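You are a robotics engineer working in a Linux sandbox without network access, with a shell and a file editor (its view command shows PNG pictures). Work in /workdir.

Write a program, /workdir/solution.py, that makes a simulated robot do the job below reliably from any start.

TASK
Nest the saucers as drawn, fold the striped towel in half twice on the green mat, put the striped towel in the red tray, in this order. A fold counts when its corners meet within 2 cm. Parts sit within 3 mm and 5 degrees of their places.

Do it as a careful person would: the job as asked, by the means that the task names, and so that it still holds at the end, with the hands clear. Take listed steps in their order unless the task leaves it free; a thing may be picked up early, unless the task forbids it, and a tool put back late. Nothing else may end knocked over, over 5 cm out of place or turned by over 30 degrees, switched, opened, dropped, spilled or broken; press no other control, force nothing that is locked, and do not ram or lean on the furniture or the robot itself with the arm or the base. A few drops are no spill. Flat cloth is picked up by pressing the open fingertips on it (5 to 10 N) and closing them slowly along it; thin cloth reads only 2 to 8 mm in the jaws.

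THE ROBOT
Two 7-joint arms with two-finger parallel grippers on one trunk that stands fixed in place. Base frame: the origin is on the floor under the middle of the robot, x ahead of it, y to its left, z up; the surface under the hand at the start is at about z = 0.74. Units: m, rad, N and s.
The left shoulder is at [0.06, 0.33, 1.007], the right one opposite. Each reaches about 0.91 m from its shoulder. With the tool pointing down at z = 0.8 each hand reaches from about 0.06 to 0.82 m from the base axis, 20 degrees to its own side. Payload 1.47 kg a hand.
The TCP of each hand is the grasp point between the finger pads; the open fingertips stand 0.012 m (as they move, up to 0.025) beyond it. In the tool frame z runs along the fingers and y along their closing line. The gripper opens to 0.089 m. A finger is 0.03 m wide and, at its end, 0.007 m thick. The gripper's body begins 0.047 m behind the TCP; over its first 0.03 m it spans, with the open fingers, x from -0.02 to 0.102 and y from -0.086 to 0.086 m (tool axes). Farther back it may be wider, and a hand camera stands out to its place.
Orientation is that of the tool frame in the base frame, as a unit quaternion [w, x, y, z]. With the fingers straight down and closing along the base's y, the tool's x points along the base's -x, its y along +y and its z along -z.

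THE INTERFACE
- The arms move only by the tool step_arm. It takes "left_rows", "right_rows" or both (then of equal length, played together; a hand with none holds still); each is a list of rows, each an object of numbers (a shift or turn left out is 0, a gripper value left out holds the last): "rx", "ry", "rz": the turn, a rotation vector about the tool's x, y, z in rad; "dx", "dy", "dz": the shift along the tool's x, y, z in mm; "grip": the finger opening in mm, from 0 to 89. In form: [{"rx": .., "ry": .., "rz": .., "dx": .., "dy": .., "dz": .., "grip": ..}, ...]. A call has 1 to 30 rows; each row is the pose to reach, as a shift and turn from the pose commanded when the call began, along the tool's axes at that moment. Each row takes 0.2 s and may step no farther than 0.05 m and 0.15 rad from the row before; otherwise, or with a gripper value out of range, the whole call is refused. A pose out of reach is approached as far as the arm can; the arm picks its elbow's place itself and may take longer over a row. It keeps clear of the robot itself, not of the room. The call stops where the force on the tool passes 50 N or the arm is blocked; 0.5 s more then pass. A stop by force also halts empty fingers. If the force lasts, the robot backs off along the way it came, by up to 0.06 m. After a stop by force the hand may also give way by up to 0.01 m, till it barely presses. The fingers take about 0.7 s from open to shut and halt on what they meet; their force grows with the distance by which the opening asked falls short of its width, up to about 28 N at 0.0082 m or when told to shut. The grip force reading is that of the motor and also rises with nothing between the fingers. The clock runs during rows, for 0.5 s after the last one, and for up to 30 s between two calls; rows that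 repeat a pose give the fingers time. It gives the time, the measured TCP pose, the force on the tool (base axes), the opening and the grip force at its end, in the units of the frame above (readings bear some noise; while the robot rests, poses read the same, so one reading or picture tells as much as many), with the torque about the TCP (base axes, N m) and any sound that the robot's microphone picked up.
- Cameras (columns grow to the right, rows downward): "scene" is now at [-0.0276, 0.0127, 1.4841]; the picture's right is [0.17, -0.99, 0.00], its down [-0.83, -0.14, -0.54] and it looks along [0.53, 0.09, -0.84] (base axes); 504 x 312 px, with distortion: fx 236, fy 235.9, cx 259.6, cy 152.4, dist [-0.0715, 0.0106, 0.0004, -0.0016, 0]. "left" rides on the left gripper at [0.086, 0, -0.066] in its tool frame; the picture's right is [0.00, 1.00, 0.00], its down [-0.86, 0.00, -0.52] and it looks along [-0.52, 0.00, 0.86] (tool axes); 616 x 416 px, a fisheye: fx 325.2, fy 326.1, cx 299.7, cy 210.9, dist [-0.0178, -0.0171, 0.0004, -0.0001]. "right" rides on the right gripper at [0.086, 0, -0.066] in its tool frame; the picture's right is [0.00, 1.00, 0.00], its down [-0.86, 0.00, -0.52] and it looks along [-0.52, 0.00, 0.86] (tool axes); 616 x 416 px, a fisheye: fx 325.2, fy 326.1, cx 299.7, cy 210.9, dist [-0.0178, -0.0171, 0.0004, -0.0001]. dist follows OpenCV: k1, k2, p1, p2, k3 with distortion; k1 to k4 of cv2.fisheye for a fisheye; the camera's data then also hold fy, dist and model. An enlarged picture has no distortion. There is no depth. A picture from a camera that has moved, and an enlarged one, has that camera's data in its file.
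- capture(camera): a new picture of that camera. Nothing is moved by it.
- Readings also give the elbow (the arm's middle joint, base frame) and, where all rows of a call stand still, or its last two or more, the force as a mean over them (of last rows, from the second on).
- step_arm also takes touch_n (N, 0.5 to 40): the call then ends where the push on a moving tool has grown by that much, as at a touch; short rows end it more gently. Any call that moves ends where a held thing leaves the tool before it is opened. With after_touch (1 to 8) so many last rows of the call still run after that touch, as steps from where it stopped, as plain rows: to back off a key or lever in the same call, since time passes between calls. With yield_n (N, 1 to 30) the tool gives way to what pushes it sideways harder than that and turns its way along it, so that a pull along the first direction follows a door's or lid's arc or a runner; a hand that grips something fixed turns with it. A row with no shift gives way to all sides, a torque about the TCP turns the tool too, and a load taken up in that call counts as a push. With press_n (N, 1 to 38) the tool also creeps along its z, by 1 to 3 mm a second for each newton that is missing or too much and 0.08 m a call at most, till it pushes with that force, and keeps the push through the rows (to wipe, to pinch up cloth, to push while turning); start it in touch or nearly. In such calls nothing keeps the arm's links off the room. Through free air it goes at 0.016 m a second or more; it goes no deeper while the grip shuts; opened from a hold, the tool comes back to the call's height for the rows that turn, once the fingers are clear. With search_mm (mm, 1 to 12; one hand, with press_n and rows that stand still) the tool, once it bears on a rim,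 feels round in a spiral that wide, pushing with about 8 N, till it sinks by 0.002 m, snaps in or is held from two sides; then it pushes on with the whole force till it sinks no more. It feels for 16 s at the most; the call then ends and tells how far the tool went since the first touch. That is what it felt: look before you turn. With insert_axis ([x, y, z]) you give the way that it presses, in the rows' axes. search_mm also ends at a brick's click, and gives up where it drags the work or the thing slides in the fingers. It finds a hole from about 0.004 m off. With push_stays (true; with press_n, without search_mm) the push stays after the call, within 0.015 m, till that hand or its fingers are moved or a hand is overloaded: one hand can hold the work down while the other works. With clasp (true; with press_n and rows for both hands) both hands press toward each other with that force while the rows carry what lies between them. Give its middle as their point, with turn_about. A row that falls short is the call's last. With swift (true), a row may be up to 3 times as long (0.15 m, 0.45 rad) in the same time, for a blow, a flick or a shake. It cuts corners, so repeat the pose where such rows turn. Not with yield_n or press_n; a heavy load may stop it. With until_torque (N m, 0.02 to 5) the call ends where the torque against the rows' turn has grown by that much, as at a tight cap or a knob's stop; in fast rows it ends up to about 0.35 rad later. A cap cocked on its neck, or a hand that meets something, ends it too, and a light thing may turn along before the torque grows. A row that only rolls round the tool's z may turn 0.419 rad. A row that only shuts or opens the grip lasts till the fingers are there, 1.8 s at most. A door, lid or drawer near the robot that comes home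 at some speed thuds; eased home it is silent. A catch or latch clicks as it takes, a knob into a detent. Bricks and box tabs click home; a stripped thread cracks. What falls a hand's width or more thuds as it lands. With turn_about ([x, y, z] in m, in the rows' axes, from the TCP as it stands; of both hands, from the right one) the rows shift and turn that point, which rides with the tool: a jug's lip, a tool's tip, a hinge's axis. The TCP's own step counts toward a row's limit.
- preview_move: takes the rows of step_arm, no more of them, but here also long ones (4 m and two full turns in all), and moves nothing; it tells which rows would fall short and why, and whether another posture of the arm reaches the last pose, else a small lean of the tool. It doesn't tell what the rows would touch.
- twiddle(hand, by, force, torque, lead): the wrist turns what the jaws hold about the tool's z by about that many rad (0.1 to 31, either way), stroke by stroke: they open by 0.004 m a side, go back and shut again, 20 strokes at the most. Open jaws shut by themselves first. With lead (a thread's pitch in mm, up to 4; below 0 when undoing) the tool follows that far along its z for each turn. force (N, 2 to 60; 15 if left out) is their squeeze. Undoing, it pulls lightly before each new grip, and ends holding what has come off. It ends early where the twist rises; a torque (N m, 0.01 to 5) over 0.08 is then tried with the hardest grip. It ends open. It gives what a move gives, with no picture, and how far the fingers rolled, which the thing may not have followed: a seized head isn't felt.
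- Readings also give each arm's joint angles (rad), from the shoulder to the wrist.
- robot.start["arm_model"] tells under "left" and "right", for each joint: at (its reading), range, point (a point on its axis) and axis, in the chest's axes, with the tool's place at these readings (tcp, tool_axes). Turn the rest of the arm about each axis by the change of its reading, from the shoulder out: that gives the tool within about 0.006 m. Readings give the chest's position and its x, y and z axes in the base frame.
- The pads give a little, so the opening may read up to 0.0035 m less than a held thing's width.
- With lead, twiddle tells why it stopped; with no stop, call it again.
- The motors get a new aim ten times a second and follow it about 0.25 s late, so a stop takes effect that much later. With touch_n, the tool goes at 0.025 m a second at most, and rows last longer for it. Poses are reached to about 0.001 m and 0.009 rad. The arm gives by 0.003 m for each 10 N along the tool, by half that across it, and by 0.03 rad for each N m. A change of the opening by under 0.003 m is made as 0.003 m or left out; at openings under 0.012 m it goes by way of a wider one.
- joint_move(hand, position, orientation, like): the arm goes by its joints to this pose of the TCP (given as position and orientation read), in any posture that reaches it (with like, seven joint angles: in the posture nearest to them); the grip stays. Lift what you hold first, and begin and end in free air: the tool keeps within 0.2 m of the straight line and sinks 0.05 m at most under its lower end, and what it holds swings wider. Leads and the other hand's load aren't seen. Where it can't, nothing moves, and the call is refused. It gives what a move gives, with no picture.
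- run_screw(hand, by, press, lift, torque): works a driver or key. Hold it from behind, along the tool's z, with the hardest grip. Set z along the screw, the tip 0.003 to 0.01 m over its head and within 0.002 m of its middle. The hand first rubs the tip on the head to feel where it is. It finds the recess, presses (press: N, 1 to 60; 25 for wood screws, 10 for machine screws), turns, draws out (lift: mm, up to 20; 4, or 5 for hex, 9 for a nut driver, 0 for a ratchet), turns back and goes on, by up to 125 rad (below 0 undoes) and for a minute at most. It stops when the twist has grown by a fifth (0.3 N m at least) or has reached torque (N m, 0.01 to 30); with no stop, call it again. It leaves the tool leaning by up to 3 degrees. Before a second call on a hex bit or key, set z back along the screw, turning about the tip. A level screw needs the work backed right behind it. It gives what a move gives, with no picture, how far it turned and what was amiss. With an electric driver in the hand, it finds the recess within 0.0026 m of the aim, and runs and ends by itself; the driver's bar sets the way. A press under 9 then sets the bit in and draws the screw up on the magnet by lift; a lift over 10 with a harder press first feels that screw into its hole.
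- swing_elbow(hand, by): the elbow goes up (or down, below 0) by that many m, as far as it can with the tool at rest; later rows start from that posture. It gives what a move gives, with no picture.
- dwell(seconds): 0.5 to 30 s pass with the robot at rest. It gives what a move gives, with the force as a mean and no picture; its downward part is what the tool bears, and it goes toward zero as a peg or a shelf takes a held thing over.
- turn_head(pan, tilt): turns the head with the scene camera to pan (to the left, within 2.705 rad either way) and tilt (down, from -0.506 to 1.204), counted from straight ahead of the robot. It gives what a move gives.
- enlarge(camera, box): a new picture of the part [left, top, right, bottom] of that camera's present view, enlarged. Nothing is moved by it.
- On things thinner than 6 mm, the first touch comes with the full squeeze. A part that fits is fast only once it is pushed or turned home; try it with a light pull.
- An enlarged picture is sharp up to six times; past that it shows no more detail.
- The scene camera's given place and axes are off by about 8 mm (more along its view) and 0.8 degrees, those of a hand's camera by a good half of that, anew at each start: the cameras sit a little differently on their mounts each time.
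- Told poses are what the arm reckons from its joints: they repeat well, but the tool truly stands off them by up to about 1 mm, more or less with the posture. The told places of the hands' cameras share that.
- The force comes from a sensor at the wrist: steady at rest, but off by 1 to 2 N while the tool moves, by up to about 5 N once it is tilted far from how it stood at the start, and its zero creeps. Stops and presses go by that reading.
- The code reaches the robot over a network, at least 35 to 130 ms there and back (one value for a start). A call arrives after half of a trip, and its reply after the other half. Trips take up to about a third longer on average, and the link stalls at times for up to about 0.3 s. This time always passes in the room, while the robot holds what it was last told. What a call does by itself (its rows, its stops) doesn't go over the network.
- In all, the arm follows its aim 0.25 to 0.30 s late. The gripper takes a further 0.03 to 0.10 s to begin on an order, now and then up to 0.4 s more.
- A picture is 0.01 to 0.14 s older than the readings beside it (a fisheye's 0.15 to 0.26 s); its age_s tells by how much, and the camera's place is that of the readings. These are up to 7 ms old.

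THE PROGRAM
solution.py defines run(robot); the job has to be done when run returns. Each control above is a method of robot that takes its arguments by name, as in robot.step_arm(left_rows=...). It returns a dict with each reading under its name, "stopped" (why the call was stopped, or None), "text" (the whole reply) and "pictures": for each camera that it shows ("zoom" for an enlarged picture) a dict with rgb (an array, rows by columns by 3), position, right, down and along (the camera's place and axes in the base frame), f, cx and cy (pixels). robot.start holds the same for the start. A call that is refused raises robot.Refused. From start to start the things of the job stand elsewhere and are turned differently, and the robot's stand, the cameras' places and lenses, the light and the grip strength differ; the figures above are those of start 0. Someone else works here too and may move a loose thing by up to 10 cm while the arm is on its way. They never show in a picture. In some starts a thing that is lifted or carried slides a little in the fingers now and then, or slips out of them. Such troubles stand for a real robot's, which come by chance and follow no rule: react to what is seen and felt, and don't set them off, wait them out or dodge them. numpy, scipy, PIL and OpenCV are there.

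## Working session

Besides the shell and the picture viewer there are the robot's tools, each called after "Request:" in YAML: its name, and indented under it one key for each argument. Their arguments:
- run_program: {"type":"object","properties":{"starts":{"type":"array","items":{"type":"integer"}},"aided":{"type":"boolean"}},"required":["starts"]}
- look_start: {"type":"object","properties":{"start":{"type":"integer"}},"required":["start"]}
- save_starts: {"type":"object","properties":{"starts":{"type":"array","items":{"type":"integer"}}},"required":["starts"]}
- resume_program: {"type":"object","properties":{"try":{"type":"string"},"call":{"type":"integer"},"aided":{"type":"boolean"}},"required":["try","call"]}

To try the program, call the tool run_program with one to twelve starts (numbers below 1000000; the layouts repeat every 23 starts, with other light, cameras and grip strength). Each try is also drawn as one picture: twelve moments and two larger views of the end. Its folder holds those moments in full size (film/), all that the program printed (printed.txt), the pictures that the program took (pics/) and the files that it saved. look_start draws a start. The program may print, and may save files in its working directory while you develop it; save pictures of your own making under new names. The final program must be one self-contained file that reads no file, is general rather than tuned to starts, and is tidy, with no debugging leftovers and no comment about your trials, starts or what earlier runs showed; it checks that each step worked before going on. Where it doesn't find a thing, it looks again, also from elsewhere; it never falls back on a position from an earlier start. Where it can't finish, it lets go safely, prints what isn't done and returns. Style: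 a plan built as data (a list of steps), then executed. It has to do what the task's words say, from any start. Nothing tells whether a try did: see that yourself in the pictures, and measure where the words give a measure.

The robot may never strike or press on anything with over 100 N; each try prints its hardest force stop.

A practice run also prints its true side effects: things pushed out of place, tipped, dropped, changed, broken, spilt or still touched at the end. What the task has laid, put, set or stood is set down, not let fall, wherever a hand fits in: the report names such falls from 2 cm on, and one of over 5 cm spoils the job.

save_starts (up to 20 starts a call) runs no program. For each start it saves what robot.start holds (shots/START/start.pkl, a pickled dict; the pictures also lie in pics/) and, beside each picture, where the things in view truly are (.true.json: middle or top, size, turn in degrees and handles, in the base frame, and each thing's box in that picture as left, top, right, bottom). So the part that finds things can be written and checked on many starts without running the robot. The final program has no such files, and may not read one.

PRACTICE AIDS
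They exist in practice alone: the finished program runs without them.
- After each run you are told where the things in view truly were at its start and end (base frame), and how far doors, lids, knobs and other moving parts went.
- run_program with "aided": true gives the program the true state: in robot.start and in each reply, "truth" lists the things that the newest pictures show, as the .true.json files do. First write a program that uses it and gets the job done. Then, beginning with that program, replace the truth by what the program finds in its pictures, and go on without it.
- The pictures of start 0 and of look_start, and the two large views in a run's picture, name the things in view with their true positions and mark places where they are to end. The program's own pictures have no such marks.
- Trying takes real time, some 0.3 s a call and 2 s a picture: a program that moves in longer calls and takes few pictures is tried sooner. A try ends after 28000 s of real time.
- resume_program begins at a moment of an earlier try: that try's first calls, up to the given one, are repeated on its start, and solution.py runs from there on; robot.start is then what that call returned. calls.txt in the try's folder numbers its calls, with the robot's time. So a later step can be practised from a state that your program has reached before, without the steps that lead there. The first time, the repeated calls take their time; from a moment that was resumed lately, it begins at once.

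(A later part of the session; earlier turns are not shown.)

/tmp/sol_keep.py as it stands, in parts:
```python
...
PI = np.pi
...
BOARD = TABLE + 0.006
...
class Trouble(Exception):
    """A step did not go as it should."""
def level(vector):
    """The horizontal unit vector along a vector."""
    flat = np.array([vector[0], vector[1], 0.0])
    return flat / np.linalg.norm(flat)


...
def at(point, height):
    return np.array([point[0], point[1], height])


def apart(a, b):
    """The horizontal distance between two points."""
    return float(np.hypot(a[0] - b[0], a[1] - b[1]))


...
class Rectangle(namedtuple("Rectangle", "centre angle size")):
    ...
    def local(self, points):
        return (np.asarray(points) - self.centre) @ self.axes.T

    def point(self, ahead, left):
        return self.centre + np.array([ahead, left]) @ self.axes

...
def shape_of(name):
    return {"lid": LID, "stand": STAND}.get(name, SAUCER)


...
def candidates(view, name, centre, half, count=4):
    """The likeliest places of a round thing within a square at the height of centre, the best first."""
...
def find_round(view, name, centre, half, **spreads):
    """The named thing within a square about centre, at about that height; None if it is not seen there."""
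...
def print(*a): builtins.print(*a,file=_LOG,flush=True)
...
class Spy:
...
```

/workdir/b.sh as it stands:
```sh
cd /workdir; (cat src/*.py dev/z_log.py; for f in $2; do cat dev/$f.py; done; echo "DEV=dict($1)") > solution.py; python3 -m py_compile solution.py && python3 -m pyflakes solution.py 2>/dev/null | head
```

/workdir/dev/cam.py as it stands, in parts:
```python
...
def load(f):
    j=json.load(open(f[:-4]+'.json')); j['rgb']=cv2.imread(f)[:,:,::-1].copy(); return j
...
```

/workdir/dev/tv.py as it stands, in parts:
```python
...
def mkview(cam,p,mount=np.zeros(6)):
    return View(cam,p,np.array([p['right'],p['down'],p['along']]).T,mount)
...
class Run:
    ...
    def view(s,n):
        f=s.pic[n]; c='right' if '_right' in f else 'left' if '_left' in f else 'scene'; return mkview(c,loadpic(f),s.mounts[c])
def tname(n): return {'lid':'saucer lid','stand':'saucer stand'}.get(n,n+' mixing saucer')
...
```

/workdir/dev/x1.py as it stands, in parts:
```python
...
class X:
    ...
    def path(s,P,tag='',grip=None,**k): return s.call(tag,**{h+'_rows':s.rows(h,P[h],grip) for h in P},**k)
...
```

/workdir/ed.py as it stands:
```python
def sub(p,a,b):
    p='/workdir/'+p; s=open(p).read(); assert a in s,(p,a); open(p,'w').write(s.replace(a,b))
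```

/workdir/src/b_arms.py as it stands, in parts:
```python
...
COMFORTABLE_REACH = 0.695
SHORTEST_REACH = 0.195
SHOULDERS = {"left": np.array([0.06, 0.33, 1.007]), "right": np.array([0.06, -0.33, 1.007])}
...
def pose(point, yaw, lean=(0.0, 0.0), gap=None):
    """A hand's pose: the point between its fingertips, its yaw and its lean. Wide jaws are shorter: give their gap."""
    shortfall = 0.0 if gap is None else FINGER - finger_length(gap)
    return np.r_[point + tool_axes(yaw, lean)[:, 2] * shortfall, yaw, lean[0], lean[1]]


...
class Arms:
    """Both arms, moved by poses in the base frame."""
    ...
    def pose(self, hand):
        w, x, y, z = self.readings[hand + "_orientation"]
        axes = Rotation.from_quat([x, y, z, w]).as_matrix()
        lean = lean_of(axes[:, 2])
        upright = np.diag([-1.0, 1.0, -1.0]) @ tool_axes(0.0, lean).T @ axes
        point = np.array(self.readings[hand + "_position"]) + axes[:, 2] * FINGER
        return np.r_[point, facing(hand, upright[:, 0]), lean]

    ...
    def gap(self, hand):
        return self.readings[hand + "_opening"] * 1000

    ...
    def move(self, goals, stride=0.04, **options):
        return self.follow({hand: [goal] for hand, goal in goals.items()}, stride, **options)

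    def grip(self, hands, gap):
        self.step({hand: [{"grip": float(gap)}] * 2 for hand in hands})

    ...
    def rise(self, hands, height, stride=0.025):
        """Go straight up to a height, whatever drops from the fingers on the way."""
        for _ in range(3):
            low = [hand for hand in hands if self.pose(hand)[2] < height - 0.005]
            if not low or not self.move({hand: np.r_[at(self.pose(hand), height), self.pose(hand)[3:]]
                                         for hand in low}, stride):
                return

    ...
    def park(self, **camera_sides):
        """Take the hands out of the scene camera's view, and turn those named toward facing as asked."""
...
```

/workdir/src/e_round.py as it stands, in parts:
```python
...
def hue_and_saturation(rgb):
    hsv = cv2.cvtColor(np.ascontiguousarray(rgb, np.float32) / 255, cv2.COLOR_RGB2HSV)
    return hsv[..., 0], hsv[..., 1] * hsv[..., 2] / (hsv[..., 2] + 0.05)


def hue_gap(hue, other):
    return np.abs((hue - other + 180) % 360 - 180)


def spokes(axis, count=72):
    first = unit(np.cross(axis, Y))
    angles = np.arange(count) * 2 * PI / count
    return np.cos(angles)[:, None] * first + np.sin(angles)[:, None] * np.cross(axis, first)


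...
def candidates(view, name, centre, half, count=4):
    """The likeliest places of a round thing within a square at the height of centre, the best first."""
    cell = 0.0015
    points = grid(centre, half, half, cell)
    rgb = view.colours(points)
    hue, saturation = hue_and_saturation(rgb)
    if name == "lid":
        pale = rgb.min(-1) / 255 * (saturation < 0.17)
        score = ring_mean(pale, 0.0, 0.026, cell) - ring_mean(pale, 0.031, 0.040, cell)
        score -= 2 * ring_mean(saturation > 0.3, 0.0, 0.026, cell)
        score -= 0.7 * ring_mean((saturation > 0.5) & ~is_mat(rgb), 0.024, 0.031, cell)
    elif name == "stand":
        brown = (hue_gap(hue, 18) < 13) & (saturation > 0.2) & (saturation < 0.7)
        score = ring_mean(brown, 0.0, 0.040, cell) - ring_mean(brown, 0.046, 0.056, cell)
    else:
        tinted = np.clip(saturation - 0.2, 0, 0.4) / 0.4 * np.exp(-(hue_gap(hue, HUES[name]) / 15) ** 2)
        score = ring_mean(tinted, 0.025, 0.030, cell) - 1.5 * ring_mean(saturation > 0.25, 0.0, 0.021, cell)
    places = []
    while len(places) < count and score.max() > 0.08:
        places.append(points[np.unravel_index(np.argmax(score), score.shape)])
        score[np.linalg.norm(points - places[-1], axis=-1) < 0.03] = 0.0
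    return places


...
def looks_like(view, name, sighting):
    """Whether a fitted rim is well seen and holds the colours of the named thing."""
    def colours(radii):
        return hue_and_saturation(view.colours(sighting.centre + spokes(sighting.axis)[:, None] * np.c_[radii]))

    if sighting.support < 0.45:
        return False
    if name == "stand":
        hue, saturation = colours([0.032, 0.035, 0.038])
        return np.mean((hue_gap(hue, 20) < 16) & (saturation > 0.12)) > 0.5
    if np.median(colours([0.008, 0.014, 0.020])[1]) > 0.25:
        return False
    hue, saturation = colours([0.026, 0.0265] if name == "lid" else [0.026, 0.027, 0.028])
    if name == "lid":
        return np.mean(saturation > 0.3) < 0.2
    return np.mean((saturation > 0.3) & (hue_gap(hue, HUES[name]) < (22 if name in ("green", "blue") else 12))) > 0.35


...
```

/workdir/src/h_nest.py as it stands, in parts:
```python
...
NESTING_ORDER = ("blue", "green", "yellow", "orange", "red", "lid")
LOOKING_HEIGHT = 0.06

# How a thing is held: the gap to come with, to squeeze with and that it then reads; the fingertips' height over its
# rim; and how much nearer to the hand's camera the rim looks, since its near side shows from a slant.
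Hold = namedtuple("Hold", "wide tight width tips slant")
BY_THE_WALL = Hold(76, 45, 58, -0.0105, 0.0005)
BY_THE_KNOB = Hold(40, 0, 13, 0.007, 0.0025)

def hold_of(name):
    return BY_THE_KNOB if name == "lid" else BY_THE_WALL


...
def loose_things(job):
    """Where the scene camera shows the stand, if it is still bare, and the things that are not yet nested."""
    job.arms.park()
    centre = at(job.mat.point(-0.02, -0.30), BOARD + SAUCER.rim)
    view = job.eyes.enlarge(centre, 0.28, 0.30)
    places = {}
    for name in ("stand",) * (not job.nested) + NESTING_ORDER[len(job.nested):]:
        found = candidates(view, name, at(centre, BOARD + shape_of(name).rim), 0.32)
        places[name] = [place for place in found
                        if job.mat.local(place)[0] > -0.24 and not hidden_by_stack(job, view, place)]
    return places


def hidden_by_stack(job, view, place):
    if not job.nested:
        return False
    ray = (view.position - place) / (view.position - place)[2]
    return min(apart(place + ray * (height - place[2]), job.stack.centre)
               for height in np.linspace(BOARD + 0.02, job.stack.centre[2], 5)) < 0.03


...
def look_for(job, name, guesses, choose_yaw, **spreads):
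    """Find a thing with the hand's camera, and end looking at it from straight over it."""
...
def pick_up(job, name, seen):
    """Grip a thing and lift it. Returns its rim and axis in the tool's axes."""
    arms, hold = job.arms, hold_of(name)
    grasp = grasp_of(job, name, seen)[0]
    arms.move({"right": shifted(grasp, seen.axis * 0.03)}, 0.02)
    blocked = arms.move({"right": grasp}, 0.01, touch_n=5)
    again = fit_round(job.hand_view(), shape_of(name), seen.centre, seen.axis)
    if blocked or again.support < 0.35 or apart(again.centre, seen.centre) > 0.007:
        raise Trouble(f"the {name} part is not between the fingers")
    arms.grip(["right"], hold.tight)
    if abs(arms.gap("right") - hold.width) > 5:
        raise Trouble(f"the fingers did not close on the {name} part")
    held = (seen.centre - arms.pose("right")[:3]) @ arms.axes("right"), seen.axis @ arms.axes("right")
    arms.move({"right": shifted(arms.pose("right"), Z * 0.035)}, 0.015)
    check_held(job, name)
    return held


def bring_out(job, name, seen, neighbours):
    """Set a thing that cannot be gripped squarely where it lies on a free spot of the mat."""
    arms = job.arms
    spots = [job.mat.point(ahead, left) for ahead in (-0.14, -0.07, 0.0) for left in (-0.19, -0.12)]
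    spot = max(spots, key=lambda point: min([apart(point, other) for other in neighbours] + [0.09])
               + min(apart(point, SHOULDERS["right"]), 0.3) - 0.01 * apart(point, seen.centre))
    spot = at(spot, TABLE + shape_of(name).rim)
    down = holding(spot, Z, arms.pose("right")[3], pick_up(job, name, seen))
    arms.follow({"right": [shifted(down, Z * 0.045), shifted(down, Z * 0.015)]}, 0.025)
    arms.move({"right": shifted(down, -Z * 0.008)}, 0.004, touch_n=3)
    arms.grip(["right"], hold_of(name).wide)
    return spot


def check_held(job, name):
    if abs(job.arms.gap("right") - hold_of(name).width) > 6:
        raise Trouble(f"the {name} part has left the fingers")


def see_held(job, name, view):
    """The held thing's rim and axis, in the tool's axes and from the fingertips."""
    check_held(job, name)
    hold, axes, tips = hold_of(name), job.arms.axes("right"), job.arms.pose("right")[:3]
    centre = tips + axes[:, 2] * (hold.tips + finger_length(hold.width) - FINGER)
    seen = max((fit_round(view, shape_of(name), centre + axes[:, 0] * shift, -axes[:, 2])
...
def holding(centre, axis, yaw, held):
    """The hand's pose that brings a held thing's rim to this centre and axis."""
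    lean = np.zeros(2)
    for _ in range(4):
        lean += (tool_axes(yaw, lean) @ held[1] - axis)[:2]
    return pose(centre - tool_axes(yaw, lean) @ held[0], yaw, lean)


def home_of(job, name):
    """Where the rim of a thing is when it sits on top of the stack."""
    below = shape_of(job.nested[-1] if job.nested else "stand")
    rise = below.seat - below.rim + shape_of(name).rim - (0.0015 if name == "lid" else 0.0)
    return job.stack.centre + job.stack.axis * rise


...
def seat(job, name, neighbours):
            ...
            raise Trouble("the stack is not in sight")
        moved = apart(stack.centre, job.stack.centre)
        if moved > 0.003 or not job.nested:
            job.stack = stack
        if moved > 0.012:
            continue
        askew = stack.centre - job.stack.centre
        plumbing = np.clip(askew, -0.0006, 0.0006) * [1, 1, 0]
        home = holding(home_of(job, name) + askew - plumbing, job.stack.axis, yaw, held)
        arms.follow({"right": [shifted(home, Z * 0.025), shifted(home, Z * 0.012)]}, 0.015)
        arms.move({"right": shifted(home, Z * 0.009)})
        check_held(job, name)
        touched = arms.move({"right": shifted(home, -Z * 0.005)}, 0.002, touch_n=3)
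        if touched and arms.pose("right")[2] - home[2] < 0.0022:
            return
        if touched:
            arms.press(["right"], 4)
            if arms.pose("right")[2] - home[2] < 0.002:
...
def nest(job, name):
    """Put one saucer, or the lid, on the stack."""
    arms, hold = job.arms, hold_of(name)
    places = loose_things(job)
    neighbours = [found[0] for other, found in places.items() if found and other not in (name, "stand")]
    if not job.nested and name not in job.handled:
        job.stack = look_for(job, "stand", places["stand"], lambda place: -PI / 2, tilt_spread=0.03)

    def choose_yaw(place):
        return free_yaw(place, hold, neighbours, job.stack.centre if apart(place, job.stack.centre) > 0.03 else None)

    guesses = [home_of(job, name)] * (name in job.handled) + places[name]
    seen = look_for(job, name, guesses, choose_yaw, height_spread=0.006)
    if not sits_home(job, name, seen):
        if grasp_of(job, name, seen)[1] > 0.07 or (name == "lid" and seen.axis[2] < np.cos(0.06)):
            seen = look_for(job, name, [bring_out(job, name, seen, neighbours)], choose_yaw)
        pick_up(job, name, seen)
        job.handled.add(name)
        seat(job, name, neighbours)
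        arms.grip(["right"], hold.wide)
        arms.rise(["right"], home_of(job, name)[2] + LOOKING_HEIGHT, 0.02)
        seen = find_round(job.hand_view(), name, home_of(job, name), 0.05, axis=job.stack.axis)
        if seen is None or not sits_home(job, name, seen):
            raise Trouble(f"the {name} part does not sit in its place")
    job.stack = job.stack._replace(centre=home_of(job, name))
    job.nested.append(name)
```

```bash
cd /workdir; d=$(ls -d runs/* | tail -1); grep ^R $d/log.txt | cut -c1-170; cat $d/printed.txt | tail -3
```

```text
R B 57.6 [28.3, (0.0, 0.4), (2.9, 0.0)] [0. 1. 0. 1. 1.] [ 0. -2. -1. -1. -1.]
R C 57.2 [28.1, (0.0, 17.1), (0.4, 0.0)] [ 0. -1.  0.  0.  0.] [0. 0. 0. 0. 0.]
R A 57.2 [27.7] [ 0. -1.  0.  0.  0.] [0. 0. 0. 0. 0.]
R B 57.2 [28.2, (0.0, 1.9), (2.9, 0.0)] [ 0. -1.  0.  1.  0.] [3. 4. 2. 1. 0.]
R C 57.2 [27.9, (0.0, 17.3), (0.4, 0.1)] [3. 3. 2. 2. 0.] [0. 0. 0. 0. 0.]
R A 57.2 [27.6] [3. 3. 2. 3. 0.] [0. 0. 0. 0. 0.]
R B 57.2 [28.2, (0.0, 0.1), (3.3, 0.1)] [3. 3. 3. 4. 0.] [ 0.  0.  0. -1.  0.]
R C 57.2 [28.0, (0.0, 16.8), (1.1, 0.1)] [3. 3. 3. 4. 0.] [-1. -1.  0.  0.  0.]
R A 57.2 [28.4] [3. 2. 3. 4. 0.] [0. 0. 0. 0. 0.]
R B 56.8 [27.5, (0.4, 2.2), (3.3, 0.1)] [3. 3. 4. 5. 0.] [0. 0. 0. 0. 0.]
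R C 56.8 [27.6, (0.0, 16.9), (0.4, 0.1)] [3. 3. 5. 6. 0.] [ 0.  0. -1.  0.  0.]
R A 56.8 [28.0] [3. 4. 5. 6. 0.] [0. 0. 0. 0. 0.]
R B 56.8 [27.7, (0.0, 1.4), (3.3, 0.0)] [3. 4. 5. 7. 0.] [0. 0. 0. 0. 0.]
R C 56.8 [28.1, (0.0, 17.2), (0.4, 0.3)] [4. 5. 6. 7. 0.] [0. 0. 0. 0. 0.]
R A 56.8 [28.2] [4. 5. 6. 7. 0.] [0. 0. 0. 0. 0.]
R B 56.8 [28.0, (0.0, 1.9), (3.3, 0.1)] [4. 5. 6. 8. 0.] [0. 0. 0. 0. 0.]
R C 56.8 [27.7, (0.0, 16.6), (0.4, 0.4)] [5. 6. 7. 8. 0.] [0. 0. 0. 0. 0.]
R A 57.6 [28.3] [5. 6. 7. 8. 0.] [-1. -3. -5. -9.  5.]
```

```bash
cd /workdir; cat > dev/p1.py <<'E'
def run(robot):
    spy=Spy(robot); a=Arms(spy)
    def tr():
        r=spy.capture(camera='right'); t={t['name'][:3]+t['name'][-3:]:t for t in r['truth']}
        return np.array([np.array(t[k]['centre'][:2])*1000-[555,-257] for k in ('sauand','blucer','grecer','yelcer')]),t['yelcer']['tilt']
    p0=a.pose('right'); a.grip(['right'],54); a.grip(['right'],58.5); a.grip(['right'],76); c,_=tr()
    for k in range(36):
        p=p0.copy(); p[:2]=(c[3]+[555,-257])/1000; p[3]+=[0,0.2,0.04,0.24,-0.04,0.16][k%6]
        tight=[55,55,45][k//6%3]
        a.move({'right':p}); a.grip(['right'],tight)
        b,_=tr(); g=a.gap('right'); f=a.readings['right_finger_force']
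        if tight==45: a.grip(['right'],54)
        a.grip(['right'],g+0.8); a.grip(['right'],76); c,t=tr(); print('R',tight,round(g,1),f,np.linalg.norm(c-b,axis=1),t)
        if t>3: break
    s=at((c[0]+[555,-257])/1000,0.752)
    a.rise(['right'],0.86); a.move({'right':pose(s+[0,-0.07,0.1],-PI)},grip=0); a.move({'right':pose(s+[0,-0.07,0],-PI)}); a.move({'right':pose(s+[0,-0.012,0],-PI)},0.004); a.move({'right':pose(s+[0,-0.07,0],-PI)}); a.park()
E
sh b.sh "" p1
```

```text
(no output)
```

Request:
resume_program:
  try: "096_start24"
  call: 119
  aided: true

```text
start 24: the program ran to its end; ended at 393 s after 239 calls; force stops 0; side effects: none; picture: runs/099_start24/film.png
truly, at the start (base frame, m): blue mixing saucer middle [0.231, -0.316, 0.753], turned -13.0 degrees; green mixing saucer middle [0.455, -0.285, 0.755], turned 105.0 degrees; yellow mixing saucer middle [0.34, -0.238, 0.755], turned 95.0 degrees; orange mixing saucer middle [0.46, -0.416, 0.753], turned -90.0 degrees; red mixing saucer middle [0.369, -0.353, 0.755], turned -90.0 degrees; saucer lid middle [0.236, -0.207, 0.76], turned 65.0 degrees; striped towel middle [0.358, 0.366, 0.742], its own corners [[0.52, 0.555, 0.735], [0.222, 0.567, 0.712], [0.204, 0.164, 0.742], [0.504, 0.158, 0.744]], 98% lying open; green mat top [0.425, 0.05, 0.74], turned -90.0 degrees; linen tray top [0.625, 0.425, 0.744], turned -90.0 degrees; saucer stand middle [0.555, -0.257, 0.753], turned -90.0 degrees; saucer board middle [0.425, -0.305, 0.743], turned -90.0 degrees; red tray middle [0.625, 0.425, 0.752], turned -90.0 degrees
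truly, at the end (base frame, m): blue mixing saucer middle [0.557, -0.222, 0.764], turned -12.0 degrees; green mixing saucer middle [0.556, -0.221, 0.778], turned 43.0 degrees; yellow mixing saucer middle [0.556, -0.22, 0.791], turned 97.0 degrees; orange mixing saucer middle [0.46, -0.416, 0.753], turned -90.0 degrees; red mixing saucer middle [0.369, -0.353, 0.755], turned -90.0 degrees; saucer lid middle [0.236, -0.207, 0.76], turned 65.0 degrees; striped towel middle [0.358, 0.366, 0.742], its own corners [[0.52, 0.555, 0.735], [0.222, 0.567, 0.712], [0.204, 0.164, 0.742], [0.504, 0.158, 0.744]], 98% lying open; green mat top [0.425, 0.05, 0.74], turned -90.0 degrees; linen tray top [0.625, 0.425, 0.744], turned -90.0 degrees; saucer board middle [0.425, -0.305, 0.743], turned -90.0 degrees; red tray middle [0.625, 0.425, 0.752], turned -90.0 degrees; saucer stand middle [0.556, -0.221, 0.753], turned -89.0 degrees
```

```bash
cd /workdir; d=$(ls -d runs/* | tail -1); grep ^R $d/log.txt | cut -c1-170 | paste - - ; cat $d/printed.txt | tail -3; ls $d/film; python3 -c "
import cv2; i=cv2.imread('$d/film.png'); print(i.shape); cv2.imwrite('v_a.png',i[i.shape[0]//2:])"
```

```text
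R 55 57.2 18.7 [0. 0. 0. 0.] 0	R 55 58.1 18.3 [0. 0. 0. 0.] 0
R 55 57.6 16.5 [0. 0. 0. 0.] 0	R 55 57.6 18.6 [0. 0. 0. 0.] 0
R 55 56.8 16.5 [0. 0. 0. 0.] 0	R 55 58.1 18.7 [0. 0. 0. 0.] 0
R 55 57.2 16.8 [0. 0. 0. 0.] 0	R 55 58.1 19.2 [0. 0. 0. 0.] 0
R 55 57.6 18.6 [0. 0. 0. 0.] 0	R 55 57.6 18.3 [0. 0. 0. 1.] 0
R 55 56.8 18.8 [0. 0. 0. 0.] 0	R 55 58.1 18.5 [0. 0. 0. 0.] 0
R 45 57.2 27.7 [0. 0. 0. 0.] 0	R 45 58.1 27.7 [0. 0. 0. 0.] 0
R 45 57.6 28.1 [0. 0. 0. 0.] 0	R 45 57.6 28.4 [0. 0. 0. 0.] 0
R 45 56.8 27.6 [0. 0. 0. 0.] 0	R 45 58.1 27.7 [0. 0. 0. 0.] 0
R 55 57.2 16.8 [0. 0. 0. 0.] 0	R 55 58.1 16.5 [0. 0. 0. 0.] 0
R 55 57.6 16.3 [0. 0. 0. 0.] 0	R 55 57.6 18.0 [0. 0. 0. 0.] 0
R 55 56.8 18.1 [0. 0. 0. 0.] 0	R 55 58.1 17.9 [0. 0. 0. 0.] 0
R 55 57.2 18.2 [0. 0. 0. 0.] 0	R 55 58.1 16.2 [1.  1.4 1.4 0. ] 0
R 55 57.6 16.6 [0. 0. 0. 0.] 0	R 55 57.6 18.2 [0. 1. 0. 0.] 0
R 55 56.8 19.1 [0. 0. 0. 0.] 0	R 55 58.1 18.4 [0. 0. 0. 0.] 0
R 45 57.2 27.8 [2. 2. 0. 0.] 0	R 45 58.1 28.0 [0. 0. 0. 0.] 0
R 45 57.6 27.6 [0. 0. 0. 0.] 0	R 45 57.6 27.6 [0. 0. 0. 0.] 0
R 45 56.8 28.5 [0. 0. 0. 0.] 0	R 45 58.1 27.7 [0. 0. 0. 0.] 0
00_162s.png
01_180s.png
02_190s.png
03_211s.png
04_223s.png
05_248s.png
06_261s.png
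07_291s.png
08_307s.png
09_341s.png
10_359s.png
11_393s.png
(1000, 1280, 3)
```

View /workdir/v_a.png

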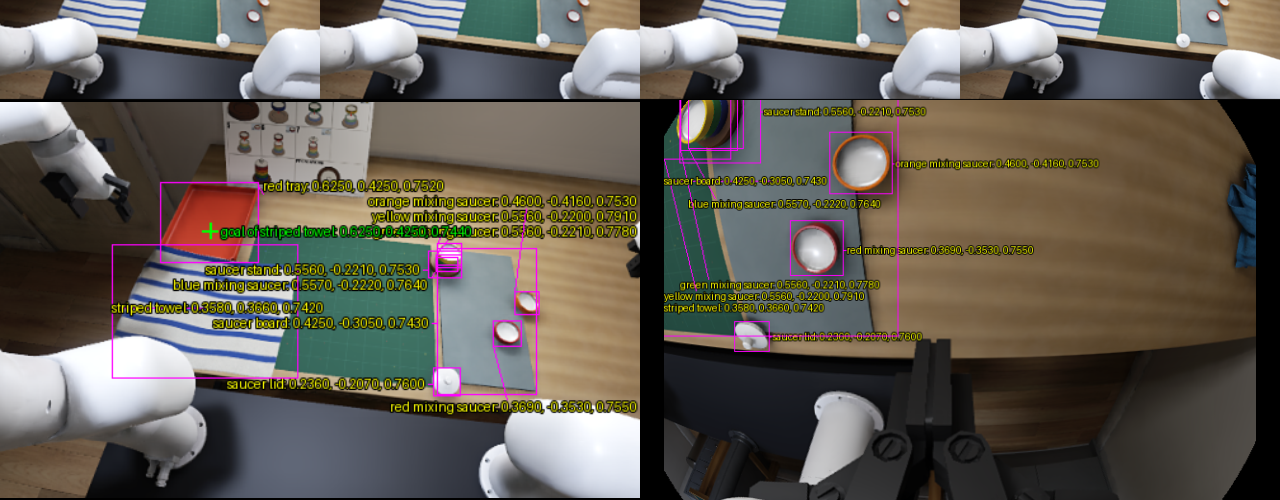

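```bash
cd /workdir; python3 - <<'E'
from ed import sub
f='src/h_nest.py'
sub(f,'Hold(76, 45, 58, -0.0105, 0.0005)','Hold(76, 54, 58, -0.011, 0.0005)')
sub(f,'Hold(40, 0, 13, 0.007, 0.0025)','Hold(40, 8, 13, 0.007, 0.0025)')
sub(f,'''    if abs(arms.gap("right") - hold.width) > 5:
        raise Trouble(f"the fingers did not close on the {name} part")
''','''    check_held(job, name)
''')
sub(f,'''def check_held(job, name):
    if abs(job.arms.gap("right") - hold_of(name).width) > 6:
        raise Trouble(f"the {name} part has left the fingers")
''','''def check_held(job, name):
    if not hold_of(name).tight + 1.2 < job.arms.gap("right") < hold_of(name).width + 4:
        raise Trouble(f"the {name} part is not in the fingers")


def release(job, name):
    """Open a hair first: a light thing may jump as the squeeze ends, and the fingers then still cage it."""
    for gap in (hold_of(name).width + 1, hold_of(name).wide):
        job.arms.grip(["right"], gap)
''')
sub(f,'    arms.grip(["right"], hold_of(name).wide)\n    return spot','    release(job, name)\n    return spot')
sub(f,'        arms.grip(["right"], hold.wide)\n','        release(job, name)\n')
sub(f,'''        home = holding(home_of(job, name) + askew - plumbing, job.stack.axis, yaw, held)
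''','''        give = level(stack.centre - SHOULDERS["right"]) * GIVE_AT_TOUCH
        home = holding(home_of(job, name) + askew - plumbing - give, job.stack.axis, yaw, held)
''')
sub(f,'LOOKING_HEIGHT = 0.06\n','LOOKING_HEIGHT = 0.06\nGIVE_AT_TOUCH = 0.0006\n')
sub(f,'''    guesses = [home_of(job, name)] * (name in job.handled) + places[name]
''','''    guesses = [home_of(job, name)] * (name in job.handled) + places[name] + search_places(job, name)
''')
sub(f,'''look_for(job, "stand", places["stand"], lambda place: -PI / 2, tilt_spread=0.03)''','''look_for(job, "stand", places["stand"] + search_places(job, "stand"), lambda place: -PI / 2,
                             tilt_spread=0.03)''')
sub(f,'''def hidden_by_stack(''','''def search_places(job, name):
    """Places from which the hand's camera covers the board and the table around it."""
    return [at(job.mat.point(ahead, left), BOARD + shape_of(name).rim)
            for ahead, left in ((0.1, -0.33), (0.1, -0.48), (-0.1, -0.48), (-0.1, -0.33), (-0.1, -0.18), (0.1, -0.18))]


def hidden_by_stack(''')
sub('src/b_arms.py','SHORTEST_REACH = 0.195','SHORTEST_REACH = 0.21')
E
cat > dev/t_cand.py <<'E'
exec(open('/workdir/dev/tv.py').read())
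if not os.path.exists('/tmp/cand.pkl'):
    D=[]
    for d in sorted(glob.glob('runs/08[89]*')+glob.glob('runs/09[156]*')):
        if 'nest the blue' not in open(d+'/log.txt').read(): continue
        R=Run(d); zs=[n for n in R.pic if 'zoom' in R.pic[n]]
        D.append((d,'z',R.view(zs[1]).picture,R.mounts['scene'],R.truth[zs[1]],R.mat.point(-0.02,-0.30)))
        for l in R.log:
            m=re.match(r'R (\d+) (\w+) sup',l)
            if m and int(m.group(1)) in R.pic and np.random.rand()<0.25: n=int(m.group(1)); D.append((d,m.group(2),R.view(n).picture,R.mounts['right'],R.truth[n],None))
    pickle.dump(D,open('/tmp/cand.pkl','wb'))
D=pickle.load(open('/tmp/cand.pkl','rb')); rng=np.random.default_rng(0); bad={}; tot={}
for d,kind,p,mount,T,c in D:
    for k in range(5 if kind=='z' else 3):
        g=np.ones(3) if k==0 else np.exp(rng.uniform(-0.08,0.08,3)+rng.uniform(-0.35,0.15))
        v=mkview('x',dict(p,rgb=np.clip(p['rgb']*g,0,255)),mount)
        for nm in (('stand','blue','green','yellow','orange','red','lid') if kind=='z' else (kind,)):
            t=T.get(tname(nm))
            if not t: continue
            true=np.array(t['centre'])+Z*(shape_of(nm).rim-t['size'][2]/2); key=(kind=='z',nm); tot[key]=tot.get(key,0)+1
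            if kind=='z':
                f=candidates(v,nm,at(c,BOARD+shape_of(nm).rim),0.32); ok=bool(f) and apart(f[0],true)<0.015
                why=[round(apart(q,true),3) for q in f]
            else:
                s=find_round(v,nm,true+rng.uniform(-0.02,0.02,3)*[1,1,0.1],0.15); ok=s is not None and apart(s.centre,true)<0.007; why=s and round(apart(s.centre,true),3)
            if not ok: bad.setdefault(key,[]).append((d[-7:],k,why))
for k in tot: print(k,tot[k],len(bad.get(k,[])),bad.get(k,[])[:4])
E
time python3 dev/t_cand.py
```

```text
(True, 'stand') 80 10 [('_start2', 2, [0.46, 0.235, 0.427, 0.428]), ('_start2', 3, [0.456, 0.437, 0.424, 0.432]), ('_start4', 1, [0.484, 0.163, 0.39, 0.475]), ('_start6', 4, [0.228, 0.404, 0.405, 0.389])]
(True, 'blue') 80 0 []
(True, 'green') 80 15 [('_start0', 4, []), ('_start1', 1, []), ('_start1', 2, []), ('_start1', 3, [])]
(True, 'yellow') 80 0 []
(True, 'orange') 80 2 [('start16', 2, [0.219, 0.006, 0.065, 0.373]), ('start16', 3, [0.218, 0.006, 0.168, 0.37])]
(True, 'red') 80 0 []
(True, 'lid') 80 21 [('_start3', 0, [0.281, 0.006, 0.115, 0.31]), ('_start3', 1, [0.281, 0.115, 0.004, 0.31]), ('_start3', 2, [0.281, 0.115, 0.31, 0.007]), ('_start3', 3, [0.281, 0.007, 0.31, 0.115])]
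(False, 'stand') 51 4 [('_start2', 1, None), ('start16', 1, None), ('start24', 1, None), ('start24', 2, None)]
(False, 'blue') 57 0 []
(False, 'green') 42 1 [('_start6', 2, None)]
(False, 'red') 21 0 []
(False, 'yellow') 30 0 []
(False, 'orange') 30 0 []
(False, 'lid') 24 0 []
real	0m37.495s
user	0m41.451s
sys	0m0.686s
```

```bash
cd /workdir; python3 - <<'E'
from ed import sub
f='src/e_round.py'
sub(f,'''def hue_gap(''','''def true_colours(view, points):
    """The colours at these points, freed of the cast that the picture's whitest pixels have."""
    pixels = view.rgb[::3, ::3].reshape(-1, 3)
    pale = pixels.min(1) - np.ptp(pixels, axis=1)
    white = pixels[pale >= np.percentile(pale, 99)].mean(0)
    return view.colours(points) / np.clip(white / white.mean(), 0.87, 1.13)


def hue_gap(''')
sub(f,'''    rgb = view.colours(points)
    hue, saturation''','''    rgb = true_colours(view, points)
    hue, saturation''')
sub(f,'hue_and_saturation(view.colours(sighting.centre + spokes(sighting.axis)[:, None] * np.c_[radii]))','hue_and_saturation(true_colours(view, sighting.centre + spokes(sighting.axis)[:, None] * np.c_[radii]))')
E
python3 dev/t_cand.py; sed -i 's/np.clip(saturation - 0.2, 0, 0.4) \/ 0.4/np.clip(saturation - 0.14, 0, 0.3) \/ 0.3/' src/e_round.py; python3 dev/t_cand.py
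```

```text
(True, 'stand') 80 4 [('_start2', 2, [0.458, 0.437, 0.423, 0.433]), ('_start4', 1, [0.484, 0.163, 0.39, 0.475]), ('start24', 3, [0.388, 0.195, 0.386, 0.013]), ('start24', 4, [0.391, 0.217, 0.386, 0.194])]
(True, 'blue') 80 0 []
(True, 'green') 80 5 [('start16', 0, []), ('start16', 1, []), ('start16', 2, []), ('start16', 3, [])]
(True, 'yellow') 80 0 []
(True, 'orange') 80 0 []
(True, 'red') 80 0 []
(True, 'lid') 80 19 [('_start3', 0, [0.281, 0.007, 0.115, 0.31]), ('_start3', 1, [0.281, 0.007, 0.115, 0.31]), ('_start3', 2, [0.281, 0.115, 0.007, 0.31]), ('_start3', 3, [0.281, 0.007, 0.31, 0.115])]
(False, 'stand') 51 1 [('start24', 2, None)]
(False, 'blue') 57 0 []
(False, 'green') 42 0 []
(False, 'red') 21 0 []
(False, 'yellow') 30 0 []
(False, 'orange') 30 0 []
(False, 'lid') 24 0 []
(True, 'stand') 80 4 [('_start2', 2, [0.458, 0.437, 0.423, 0.433]), ('_start4', 1, [0.484, 0.163, 0.39, 0.475]), ('start24', 3, [0.388, 0.195, 0.386, 0.013]), ('start24', 4, [0.391, 0.217, 0.386, 0.194])]
(True, 'blue') 80 0 []
(True, 'green') 80 0 []
(True, 'yellow') 80 0 []
(True, 'orange') 80 0 []
(True, 'red') 80 0 []
(True, 'lid') 80 19 [('_start3', 0, [0.281, 0.007, 0.115, 0.31]), ('_start3', 1, [0.281, 0.007, 0.115, 0.31]), ('_start3', 2, [0.281, 0.115, 0.007, 0.31]), ('_start3', 3, [0.281, 0.007, 0.31, 0.115])]
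(False, 'stand') 51 1 [('start24', 2, None)]
(False, 'blue') 57 0 []
(False, 'green') 42 0 []
(False, 'red') 21 0 []
(False, 'yellow') 30 0 []
(False, 'orange') 30 0 []
(False, 'lid') 24 0 []
```

```bash
cd /workdir; python3 - <<'E'
from ed import sub
f='src/e_round.py'
sub(f,'brown = (hue_gap(hue, 18) < 13) & (saturation > 0.2) & (saturation < 0.7)','brown = (hue_gap(hue, 22) < 25) & (saturation > 0.2)')
sub(f,'(hue_gap(hue, 20) < 16) & (saturation > 0.12)','(hue_gap(hue, 22) < 25) & (saturation > 0.12)')
f='src/h_nest.py'
sub(f,'''        found = candidates(view, name, at(centre, BOARD + shape_of(name).rim), 0.32)
        places[name] = [place for place in found
                        if job.mat.local(place)[0] > -0.24 and not hidden_by_stack(job, view, place)]
''','''        taken = [found[0] for found in places.values() if found]
        places[name] = [place for place in candidates(view, name, at(centre, BOARD + shape_of(name).rim), 0.32)
                        if job.mat.local(place)[0] > -0.24 and not hidden_by_stack(job, view, place)
                        and all(apart(place, other) > 0.03 for other in taken)]
''')
E
python3 dev/t_cand.py | grep stand; sh b.sh "leaflet=1,only='nest'"
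```

```text
(True, 'stand') 80 0 []
(False, 'stand') 51 0 []
```

```bash
cd /workdir; grep -B5 -A3 "has left the fingers" runs/096_start11/log.txt runs/091_start14/log.txt -h | head -22 | cut -c1-170; grep -B7 -A7 "not between" runs/096_start11/log.txt | cut -c1-150
```

```text
R 28 blue sup 0.93 tilt 1.2/0 err [-0.2 -0.1 -0. ]
  29 t44.4 right [0.2755, -0.333, 0.8044] F [0.3, 0.0, 0.1] op 0.076 0.1 j [0.564, -0.367] 
  30 t47.0 right [0.2774, -0.3322, 0.7752] F [0.1, -0.1, 0.1] op 0.076 0.0 j [0.545, -0.335] 
  33 t49.5 right [0.2774, -0.3321, 0.7753] F [0.1, 0.1, 0.5] op 0.0576 28.1 j [0.545, -0.335] 
  34 t50.8 right [0.2767, -0.3328, 0.8094] F [0.3, 0.1, -0.2] op 0.0446 0.0 j [0.494, -0.326] stopped in row 3 (right hand): the held thing left the tool;
nest the blue part: the blue part has left the fingers
  35 t52.2 right [0.2763, -0.3331, 0.8938] F [0.1, 0.0, 0.0] op 0.0446 0.0 j [0.375, -0.312] 
  36 t54.1 right [0.4007, -0.4997, 1.0039] F [0.4, 0.2, 0.1] op 0.0446 0.1 j [0.188, -0.531] 
STEP 36 nest the blue part t=54
--
R 75 yellow sup 0.92 tilt 0.4/0 err [ 0.7  0.6 -0.7]
  76 t99.1 right [0.37, -0.3564, 0.8022] F [-0.1, -0.1, -0.2] op 0.0755 0.1 j [0.168, -1.67] 
  77 t100.8 right [0.3701, -0.3563, 0.7737] F [-0.1, -0.1, -0.2] op 0.0755 0.1 j [0.171, -1.649] 
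  80 t103.3 right [0.3701, -0.3561, 0.7741] F [0.3, 0.1, 0.9] op 0.0581 20.0 j [0.168, -1.66] 
  81 t104.5 right [0.3703, -0.3561, 0.809] F [0.1, -0.2, -0.1] op 0.0445 0.1 j [0.157, -1.679] stopped in row 3 (right hand): the held thing left the tool;
nest the yellow part: the yellow part has left the fingers
  82 t105.9 right [0.3698, -0.3558, 0.894] F [0.0, 0.0, -0.2] op 0.0445 0.2 j [0.126, -1.688] 
  83 t107.5 right [0.4002, -0.5006, 1.0043] F [0.2, 0.0, -0.1] op 0.0445 0.0 j [-0.12, -1.977] 
STEP 83 nest the yellow part t=108
--
R 155 lid sup 0.79 tilt 10.2/15 err [ 4.8  1.6 -0.1]
  156 t196.6 right [0.2384, -0.3418, 0.8238] F [0.1, 0.2, 0.3] op 0.0401 0.0 j [0.641, -1.047] 
R 126 orange sup 0.94 tilt 0.7/0 err [-0.4 -0.  -1.3]
STEP 126 nest the red part t=170
  127 t173.0 right [0.4001, -0.5009, 1.004] F [0.5, 0.5, 0.2] op 0.076 0.0 j [0.218, -2.077] 
  129 t175.8 right [0.3638, -0.2996, 0.848] F [0.4, 0.3, 0.1] op 0.076 0.1 j [0.562, -1.688] 
R 131 red sup 0.92 tilt 0.7/0 err [-0.3  0.3  0.4]
  132 t178.2 right [0.3689, -0.3031, 0.8054] F [0.5, 0.5, 0.0] op 0.076 0.1 j [0.651, -1.66] 
  133 t180.0 right [0.3686, -0.3026, 0.7755] F [0.5, 0.2, 0.1] op 0.076 0.1 j [0.689, -1.583] 
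nest the red part: the red part is not between the fingers
  136 t182.7 right [0.3688, -0.3019, 0.8937] F [0.4, 0.3, -0.1] op 0.076 0.2 j [0.546, -1.714] 
  137 t185.3 right [0.4015, -0.4995, 1.0038] F [0.3, 0.4, 0.0] op 0.076 0.1 j [0.213, -2.063] 
STEP 137 nest the red part t=185
  139 t188.1 right [0.4331, -0.2622, 0.8489] F [0.2, 0.3, 0.2] op 0.076 0.0 j [0.499, -2.435] 
R 141 red sup 1.00 tilt 0.8/0 err [-0.2  0.5 -0.6]
  142 t191.3 right [0.4385, -0.2654, 0.8045] F [0.1, 0.3, 0.1] op 0.076 0.1 j [0.494, -2.358] 
  143 t193.1 right [0.438, -0.2644, 0.7745] F [0.3, 0.2, -0.2] op 0.076 0.1 j [0.471, -2.283] 
```

```bash
cd /workdir; sh b.sh "leaflet=1"
```

```text
(no output)
```

Request:
run_program:
  starts: [24,16,7,10,20,2]
  aided: true

```text
start 24: the program ran to its end; ended at 407 s after 263 calls; force stops 0; side effects: none; picture: runs/100_start24/film.png
truly, at the start (base frame, m): blue mixing saucer middle [0.231, -0.316, 0.753], turned -13.0 degrees; green mixing saucer middle [0.455, -0.285, 0.755], turned 105.0 degrees; yellow mixing saucer middle [0.34, -0.238, 0.755], turned 95.0 degrees; orange mixing saucer middle [0.46, -0.416, 0.753], turned -90.0 degrees; red mixing saucer middle [0.369, -0.353, 0.755], turned -90.0 degrees; saucer lid middle [0.236, -0.207, 0.76], turned 65.0 degrees; striped towel middle [0.358, 0.366, 0.742], its own corners [[0.52, 0.555, 0.735], [0.222, 0.567, 0.712], [0.204, 0.164, 0.742], [0.504, 0.158, 0.744]], 98% lying open; green mat top [0.425, 0.05, 0.74], turned -90.0 degrees; linen tray top [0.625, 0.425, 0.744], turned -90.0 degrees; saucer stand middle [0.555, -0.257, 0.753], turned -90.0 degrees; saucer board middle [0.425, -0.305, 0.743], turned -90.0 degrees; red tray middle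 [0.625, 0.425, 0.752], turned -90.0 degrees
truly, at the end (base frame, m): blue mixing saucer middle [0.555, -0.258, 0.764], turned -13.0 degrees; green mixing saucer middle [0.555, -0.257, 0.778], turned 41.0 degrees; yellow mixing saucer middle [0.554, -0.256, 0.791], turned 95.0 degrees; orange mixing saucer middle [0.555, -0.257, 0.805], turned -90.0 degrees; red mixing saucer middle [0.554, -0.257, 0.818], turned -90.0 degrees; saucer lid middle [0.554, -0.258, 0.835], turned 64.0 degrees; striped towel middle [0.644, 0.431, 0.75], its own corners [[0.546, 0.349, 0.745], [0.565, 0.351, 0.75], [0.563, 0.336, 0.746], [0.548, 0.357, 0.748]], 27% lying open; green mat top [0.425, 0.05, 0.74], turned -90.0 degrees; linen tray top [0.625, 0.425, 0.744], turned -90.0 degrees; saucer board middle [0.425, -0.305, 0.743], turned -90.0 degrees; red tray middle [0.625, 0.425, 0.752], turned -90.0 degrees; saucer stand middle [0.555, -0.257, 0.753], turned -90.0 degrees

start 16: the program ran to its end; ended at 386 s after 253 calls; force stops 0; side effects: none; picture: runs/100_start16/film.png
truly, at the start (base frame, m): blue mixing saucer middle [0.305, -0.49, 0.755], turned -26.0 degrees; green mixing saucer middle [0.493, -0.38, 0.755], turned -81.0 degrees; yellow mixing saucer middle [0.419, -0.407, 0.755], turned -90.0 degrees; orange mixing saucer middle [0.572, -0.557, 0.755], turned -55.0 degrees; red mixing saucer middle [0.409, -0.552, 0.755], turned -113.0 degrees; saucer lid middle [0.278, -0.36, 0.758], turned -167.0 degrees; striped towel middle [0.35, 0.249, 0.733], its own corners [[0.507, 0.409, 0.679], [0.214, 0.419, 0.673], [0.23, 0.05, 0.696], [0.495, 0.044, 0.744]], 83% lying open; green mat top [0.475, -0.1, 0.74], turned -90.0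 degrees; linen tray top [0.675, 0.275, 0.744], turned -90.0 degrees; saucer board middle [0.475, -0.455, 0.743], turned -90.0 degrees; saucer stand middle [0.605, -0.407, 0.753], turned -90.0 degrees
truly, at the end (base frame, m): blue mixing saucer middle [0.605, -0.407, 0.764], turned -27.0 degrees; green mixing saucer middle [0.605, -0.407, 0.778], turned -64.0 degrees; yellow mixing saucer middle [0.605, -0.407, 0.791], turned -90.0 degrees; orange mixing saucer middle [0.605, -0.406, 0.805], turned -39.0 degrees; red mixing saucer middle [0.605, -0.407, 0.818], turned -113.0 degrees; saucer lid middle [0.605, -0.408, 0.835], turned -166.0 degrees; striped towel middle [0.695, 0.282, 0.75], its own corners [[0.599, 0.197, 0.745], [0.621, 0.202, 0.75], [0.616, 0.186, 0.745], [0.602, 0.201, 0.748]], 27% lying open; green mat top [0.475, -0.1, 0.74], turned -90.0 degrees; linen tray top [0.675, 0.275, 0.744], turned -90.0 degrees; saucer board middle [0.475, -0.455, 0.743], turned -90.0 degrees; saucer stand middle [0.605, -0.407, 0.753], turned -90.0 degrees; red tray middle [0.675, 0.275, 0.752], turned -90.0 degrees
truly, parts that move: light switch rocker turns from -7 (shut) to 7 (open) degrees: 7 at the start, 7 to 7 on the way, 7 at the end

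start 7: the program ran to its end; ended at 325 s after 220 calls; force stops 1, the hardest at 52 N; side effects: none; picture: runs/100_start7/film.png
truly, at the start (base frame, m): blue mixing saucer middle [0.33, -0.403, 0.755], turned -90.0 degrees; green mixing saucer middle [0.478, -0.27, 0.755], turned 65.0 degrees; yellow mixing saucer middle [0.394, -0.117, 0.749], turned 39.0 degrees; orange mixing saucer middle [0.501, -0.432, 0.755], turned 93.0 degrees; red mixing saucer middle [0.419, -0.403, 0.755], turned -90.0 degrees; saucer lid middle [0.33, -0.307, 0.76], turned -90.0 degrees; striped towel middle [0.386, 0.356, 0.735], its own corners [[0.529, 0.511, 0.661], [0.23, 0.509, 0.677], [0.249, 0.147, 0.742], [0.548, 0.164, 0.744]], 89% lying open; green mat top [0.475, 0.0, 0.74], turned -90.0 degrees; linen tray top [0.675, 0.375, 0.744], turned -90.0 degrees; saucer board middle [0.475, -0.355, 0.743], turned -90.0 degrees; saucer stand middle [0.605, -0.307, 0.753], turned -90.0 degrees
truly, at the end (base frame, m): blue mixing saucer middle [0.604, -0.307, 0.764], turned 13.0 degrees; green mixing saucer middle [0.605, -0.307, 0.778], turned 51.0 degrees; yellow mixing saucer middle [0.605, -0.306, 0.791], turned 39.0 degrees; orange mixing saucer middle [0.605, -0.306, 0.805], turned 65.0 degrees; red mixing saucer middle [0.605, -0.307, 0.818], turned -86.0 degrees; saucer lid middle [0.605, -0.307, 0.835], turned -4.0 degrees; striped towel middle [0.432, 0.039, 0.742], its own corners [[0.601, -0.062, 0.741], [0.303, -0.074, 0.747], [0.271, -0.044, 0.741], [0.569, -0.062, 0.746]], 54% lying open; green mat top [0.475, 0.0, 0.74], turned -90.0 degrees; linen tray top [0.675, 0.375, 0.744], turned -90.0 degrees; saucer board middle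 [0.475, -0.355, 0.743], turned -90.0 degrees; saucer stand middle [0.605, -0.307, 0.753], turned -90.0 degrees; red tray middle [0.675, 0.375, 0.752], turned -90.0 degrees

start 10: the program ran to its end; ended at 355 s after 238 calls; force stops 0; side effects: none; picture: runs/100_start10/film.png
truly, at the start (base frame, m): blue mixing saucer middle [0.332, -0.37, 0.755], turned 56.0 degrees; green mixing saucer middle [0.51, -0.216, 0.755], turned 124.0 degrees; yellow mixing saucer middle [0.381, -0.18, 0.75], turned 96.0 degrees; orange mixing saucer middle [0.573, -0.393, 0.755], turned -177.0 degrees; red mixing saucer middle [0.47, -0.346, 0.755], turned -69.0 degrees; saucer lid middle [0.286, -0.281, 0.76], turned 21.0 degrees; striped towel middle [0.374, 0.39, 0.737], its own corners [[0.516, 0.565, 0.679], [0.217, 0.563, 0.695], [0.238, 0.178, 0.742], [0.537, 0.197, 0.744]], 93% lying open; green mat top [0.475, 0.05, 0.74], turned -90.0 degrees; linen tray top [0.675, 0.425, 0.744], turned -90.0 degrees; red tray middle [0.675, 0.425, 0.752], turned -90.0 degrees; saucer board middle [0.475, -0.305, 0.743], turned -90.0 degrees; saucer stand middle [0.605, -0.257, 0.753], turned -90.0 degrees
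truly, at the end (base frame, m): blue mixing saucer middle [0.605, -0.258, 0.764], turned 152.0 degrees; green mixing saucer middle [0.605, -0.257, 0.778], turned 101.0 degrees; yellow mixing saucer middle [0.605, -0.257, 0.791], turned 96.0 degrees; orange mixing saucer middle [0.605, -0.257, 0.805], turned -74.0 degrees; red mixing saucer middle [0.605, -0.258, 0.818], turned -75.0 degrees; saucer lid middle [0.605, -0.258, 0.835], turned 20.0 degrees; striped towel middle [0.532, 0.04, 0.746], its own corners [[0.6, -0.068, 0.741], [0.423, 0.042, 0.745], [0.64, -0.05, 0.741], [0.577, -0.081, 0.745]], 32% lying open; green mat top [0.475, 0.05, 0.74], turned -90.0 degrees; linen tray top [0.675, 0.425, 0.744], turned -90.0 degrees; saucer board middle [0.475, -0.305, 0.743], turned -90.0 degrees; red tray middle [0.675, 0.425, 0.752], turned -90.0 degrees; saucer stand middle [0.605, -0.257, 0.753], turned -90.0 degrees

start 20: the program ran to its end; ended at 357 s after 246 calls; force stops 0; side effects: none; picture: runs/100_start20/film.png
truly, at the start (base frame, m): blue mixing saucer middle [0.402, -0.344, 0.755], turned -84.0 degrees; green mixing saucer middle [0.608, -0.257, 0.755], turned -90.0 degrees; yellow mixing saucer middle [0.502, -0.096, 0.749], turned -109.0 degrees; orange mixing saucer middle [0.606, -0.385, 0.755], turned 139.0 degrees; red mixing saucer middle [0.519, -0.353, 0.755], turned -90.0 degrees; saucer lid middle [0.385, -0.256, 0.76], turned 22.0 degrees; striped towel middle [0.501, 0.335, 0.741], its own corners [[0.566, 0.586, 0.721], [0.325, 0.481, 0.69], [0.441, 0.089, 0.742], [0.715, 0.208, 0.744]], 100% lying open; green mat top [0.575, 0.05, 0.74], turned -90.0 degrees; linen tray top [0.775, 0.425, 0.744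], turned -90.0 degrees; saucer board middle [0.575, -0.305, 0.743], turned -90.0 degrees; saucer stand middle [0.705, -0.257, 0.753], turned -90.0 degrees; red tray middle [0.775, 0.425, 0.752], turned -90.0 degrees
truly, at the end (base frame, m): blue mixing saucer middle [0.705, -0.257, 0.764], turned -84.0 degrees; green mixing saucer middle [0.705, -0.257, 0.778], turned -141.0 degrees; yellow mixing saucer middle [0.705, -0.256, 0.791], turned -109.0 degrees; orange mixing saucer middle [0.705, -0.256, 0.805], turned 110.0 degrees; red mixing saucer middle [0.704, -0.256, 0.818], turned -90.0 degrees; saucer lid middle [0.704, -0.257, 0.835], turned 21.0 degrees; striped towel middle [0.53, 0.039, 0.743], its own corners [[0.691, -0.047, 0.741], [0.392, -0.069, 0.741], [0.389, -0.073, 0.743], [0.684, -0.052, 0.746]], 51% lying open; green mat top [0.575, 0.05, 0.74], turned -90.0 degrees; linen tray top [0.775, 0.425, 0.744], turned -90.0 degrees; saucer board middle [0.575, -0.305, 0.743], turned -90.0 degrees

start 2: the program ran to its end; ended at 324 s after 234 calls; force stops 0; side effects: none; picture: runs/100_start2/film.png
truly, at the start (base frame, m): blue mixing saucer middle [0.295, -0.347, 0.755], turned -71.0 degrees; green mixing saucer middle [0.503, -0.18, 0.755], turned 83.0 degrees; yellow mixing saucer middle [0.405, -0.156, 0.755], turned 110.0 degrees; orange mixing saucer middle [0.593, -0.335, 0.755], turned 157.0 degrees; red mixing saucer middle [0.43, -0.354, 0.755], turned -104.0 degrees; saucer lid middle [0.279, -0.161, 0.759], turned 6.0 degrees; striped towel middle [0.371, 0.467, 0.732], its own corners [[0.49, 0.613, 0.635], [0.198, 0.625, 0.682], [0.258, 0.246, 0.742], [0.553, 0.295, 0.744]], 86% lying open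; green mat top [0.475, 0.1, 0.74], turned -90.0 degrees; linen tray top [0.675, 0.475, 0.744], turned -90.0 degrees; saucer board middle [0.475, -0.255, 0.743], turned -90.0 degrees; saucer stand middle [0.605, -0.207, 0.753], turned -90.0 degrees; red tray middle [0.675, 0.475, 0.752], turned -90.0 degrees
truly, at the end (base frame, m): blue mixing saucer middle [0.604, -0.207, 0.764], turned -58.0 degrees; green mixing saucer middle [0.603, -0.208, 0.778], turned 50.0 degrees; yellow mixing saucer middle [0.604, -0.207, 0.791], turned 110.0 degrees; orange mixing saucer middle [0.603, -0.207, 0.805], turned -71.0 degrees; red mixing saucer middle [0.604, -0.207, 0.818], turned -103.0 degrees; saucer lid middle [0.603, -0.208, 0.835], turned 6.0 degrees; striped towel middle [0.411, 0.042, 0.741], its own corners [[0.513, 0.284, 0.741], [0.222, 0.218, 0.735], [0.311, -0.154, 0.742], [0.599, -0.13, 0.743]], 98% lying open; green mat top [0.475, 0.1, 0.74], turned -90.0 degrees; linen tray top [0.675, 0.475, 0.744], turned -90.0 degrees; saucer board middle [0.475, -0.255, 0.743], turned -90.0 degrees; red tray middle [0.675, 0.475, 0.752], turned -90.0 degrees; saucer stand middle [0.605, -0.207, 0.753], turned -90.0 degrees
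```

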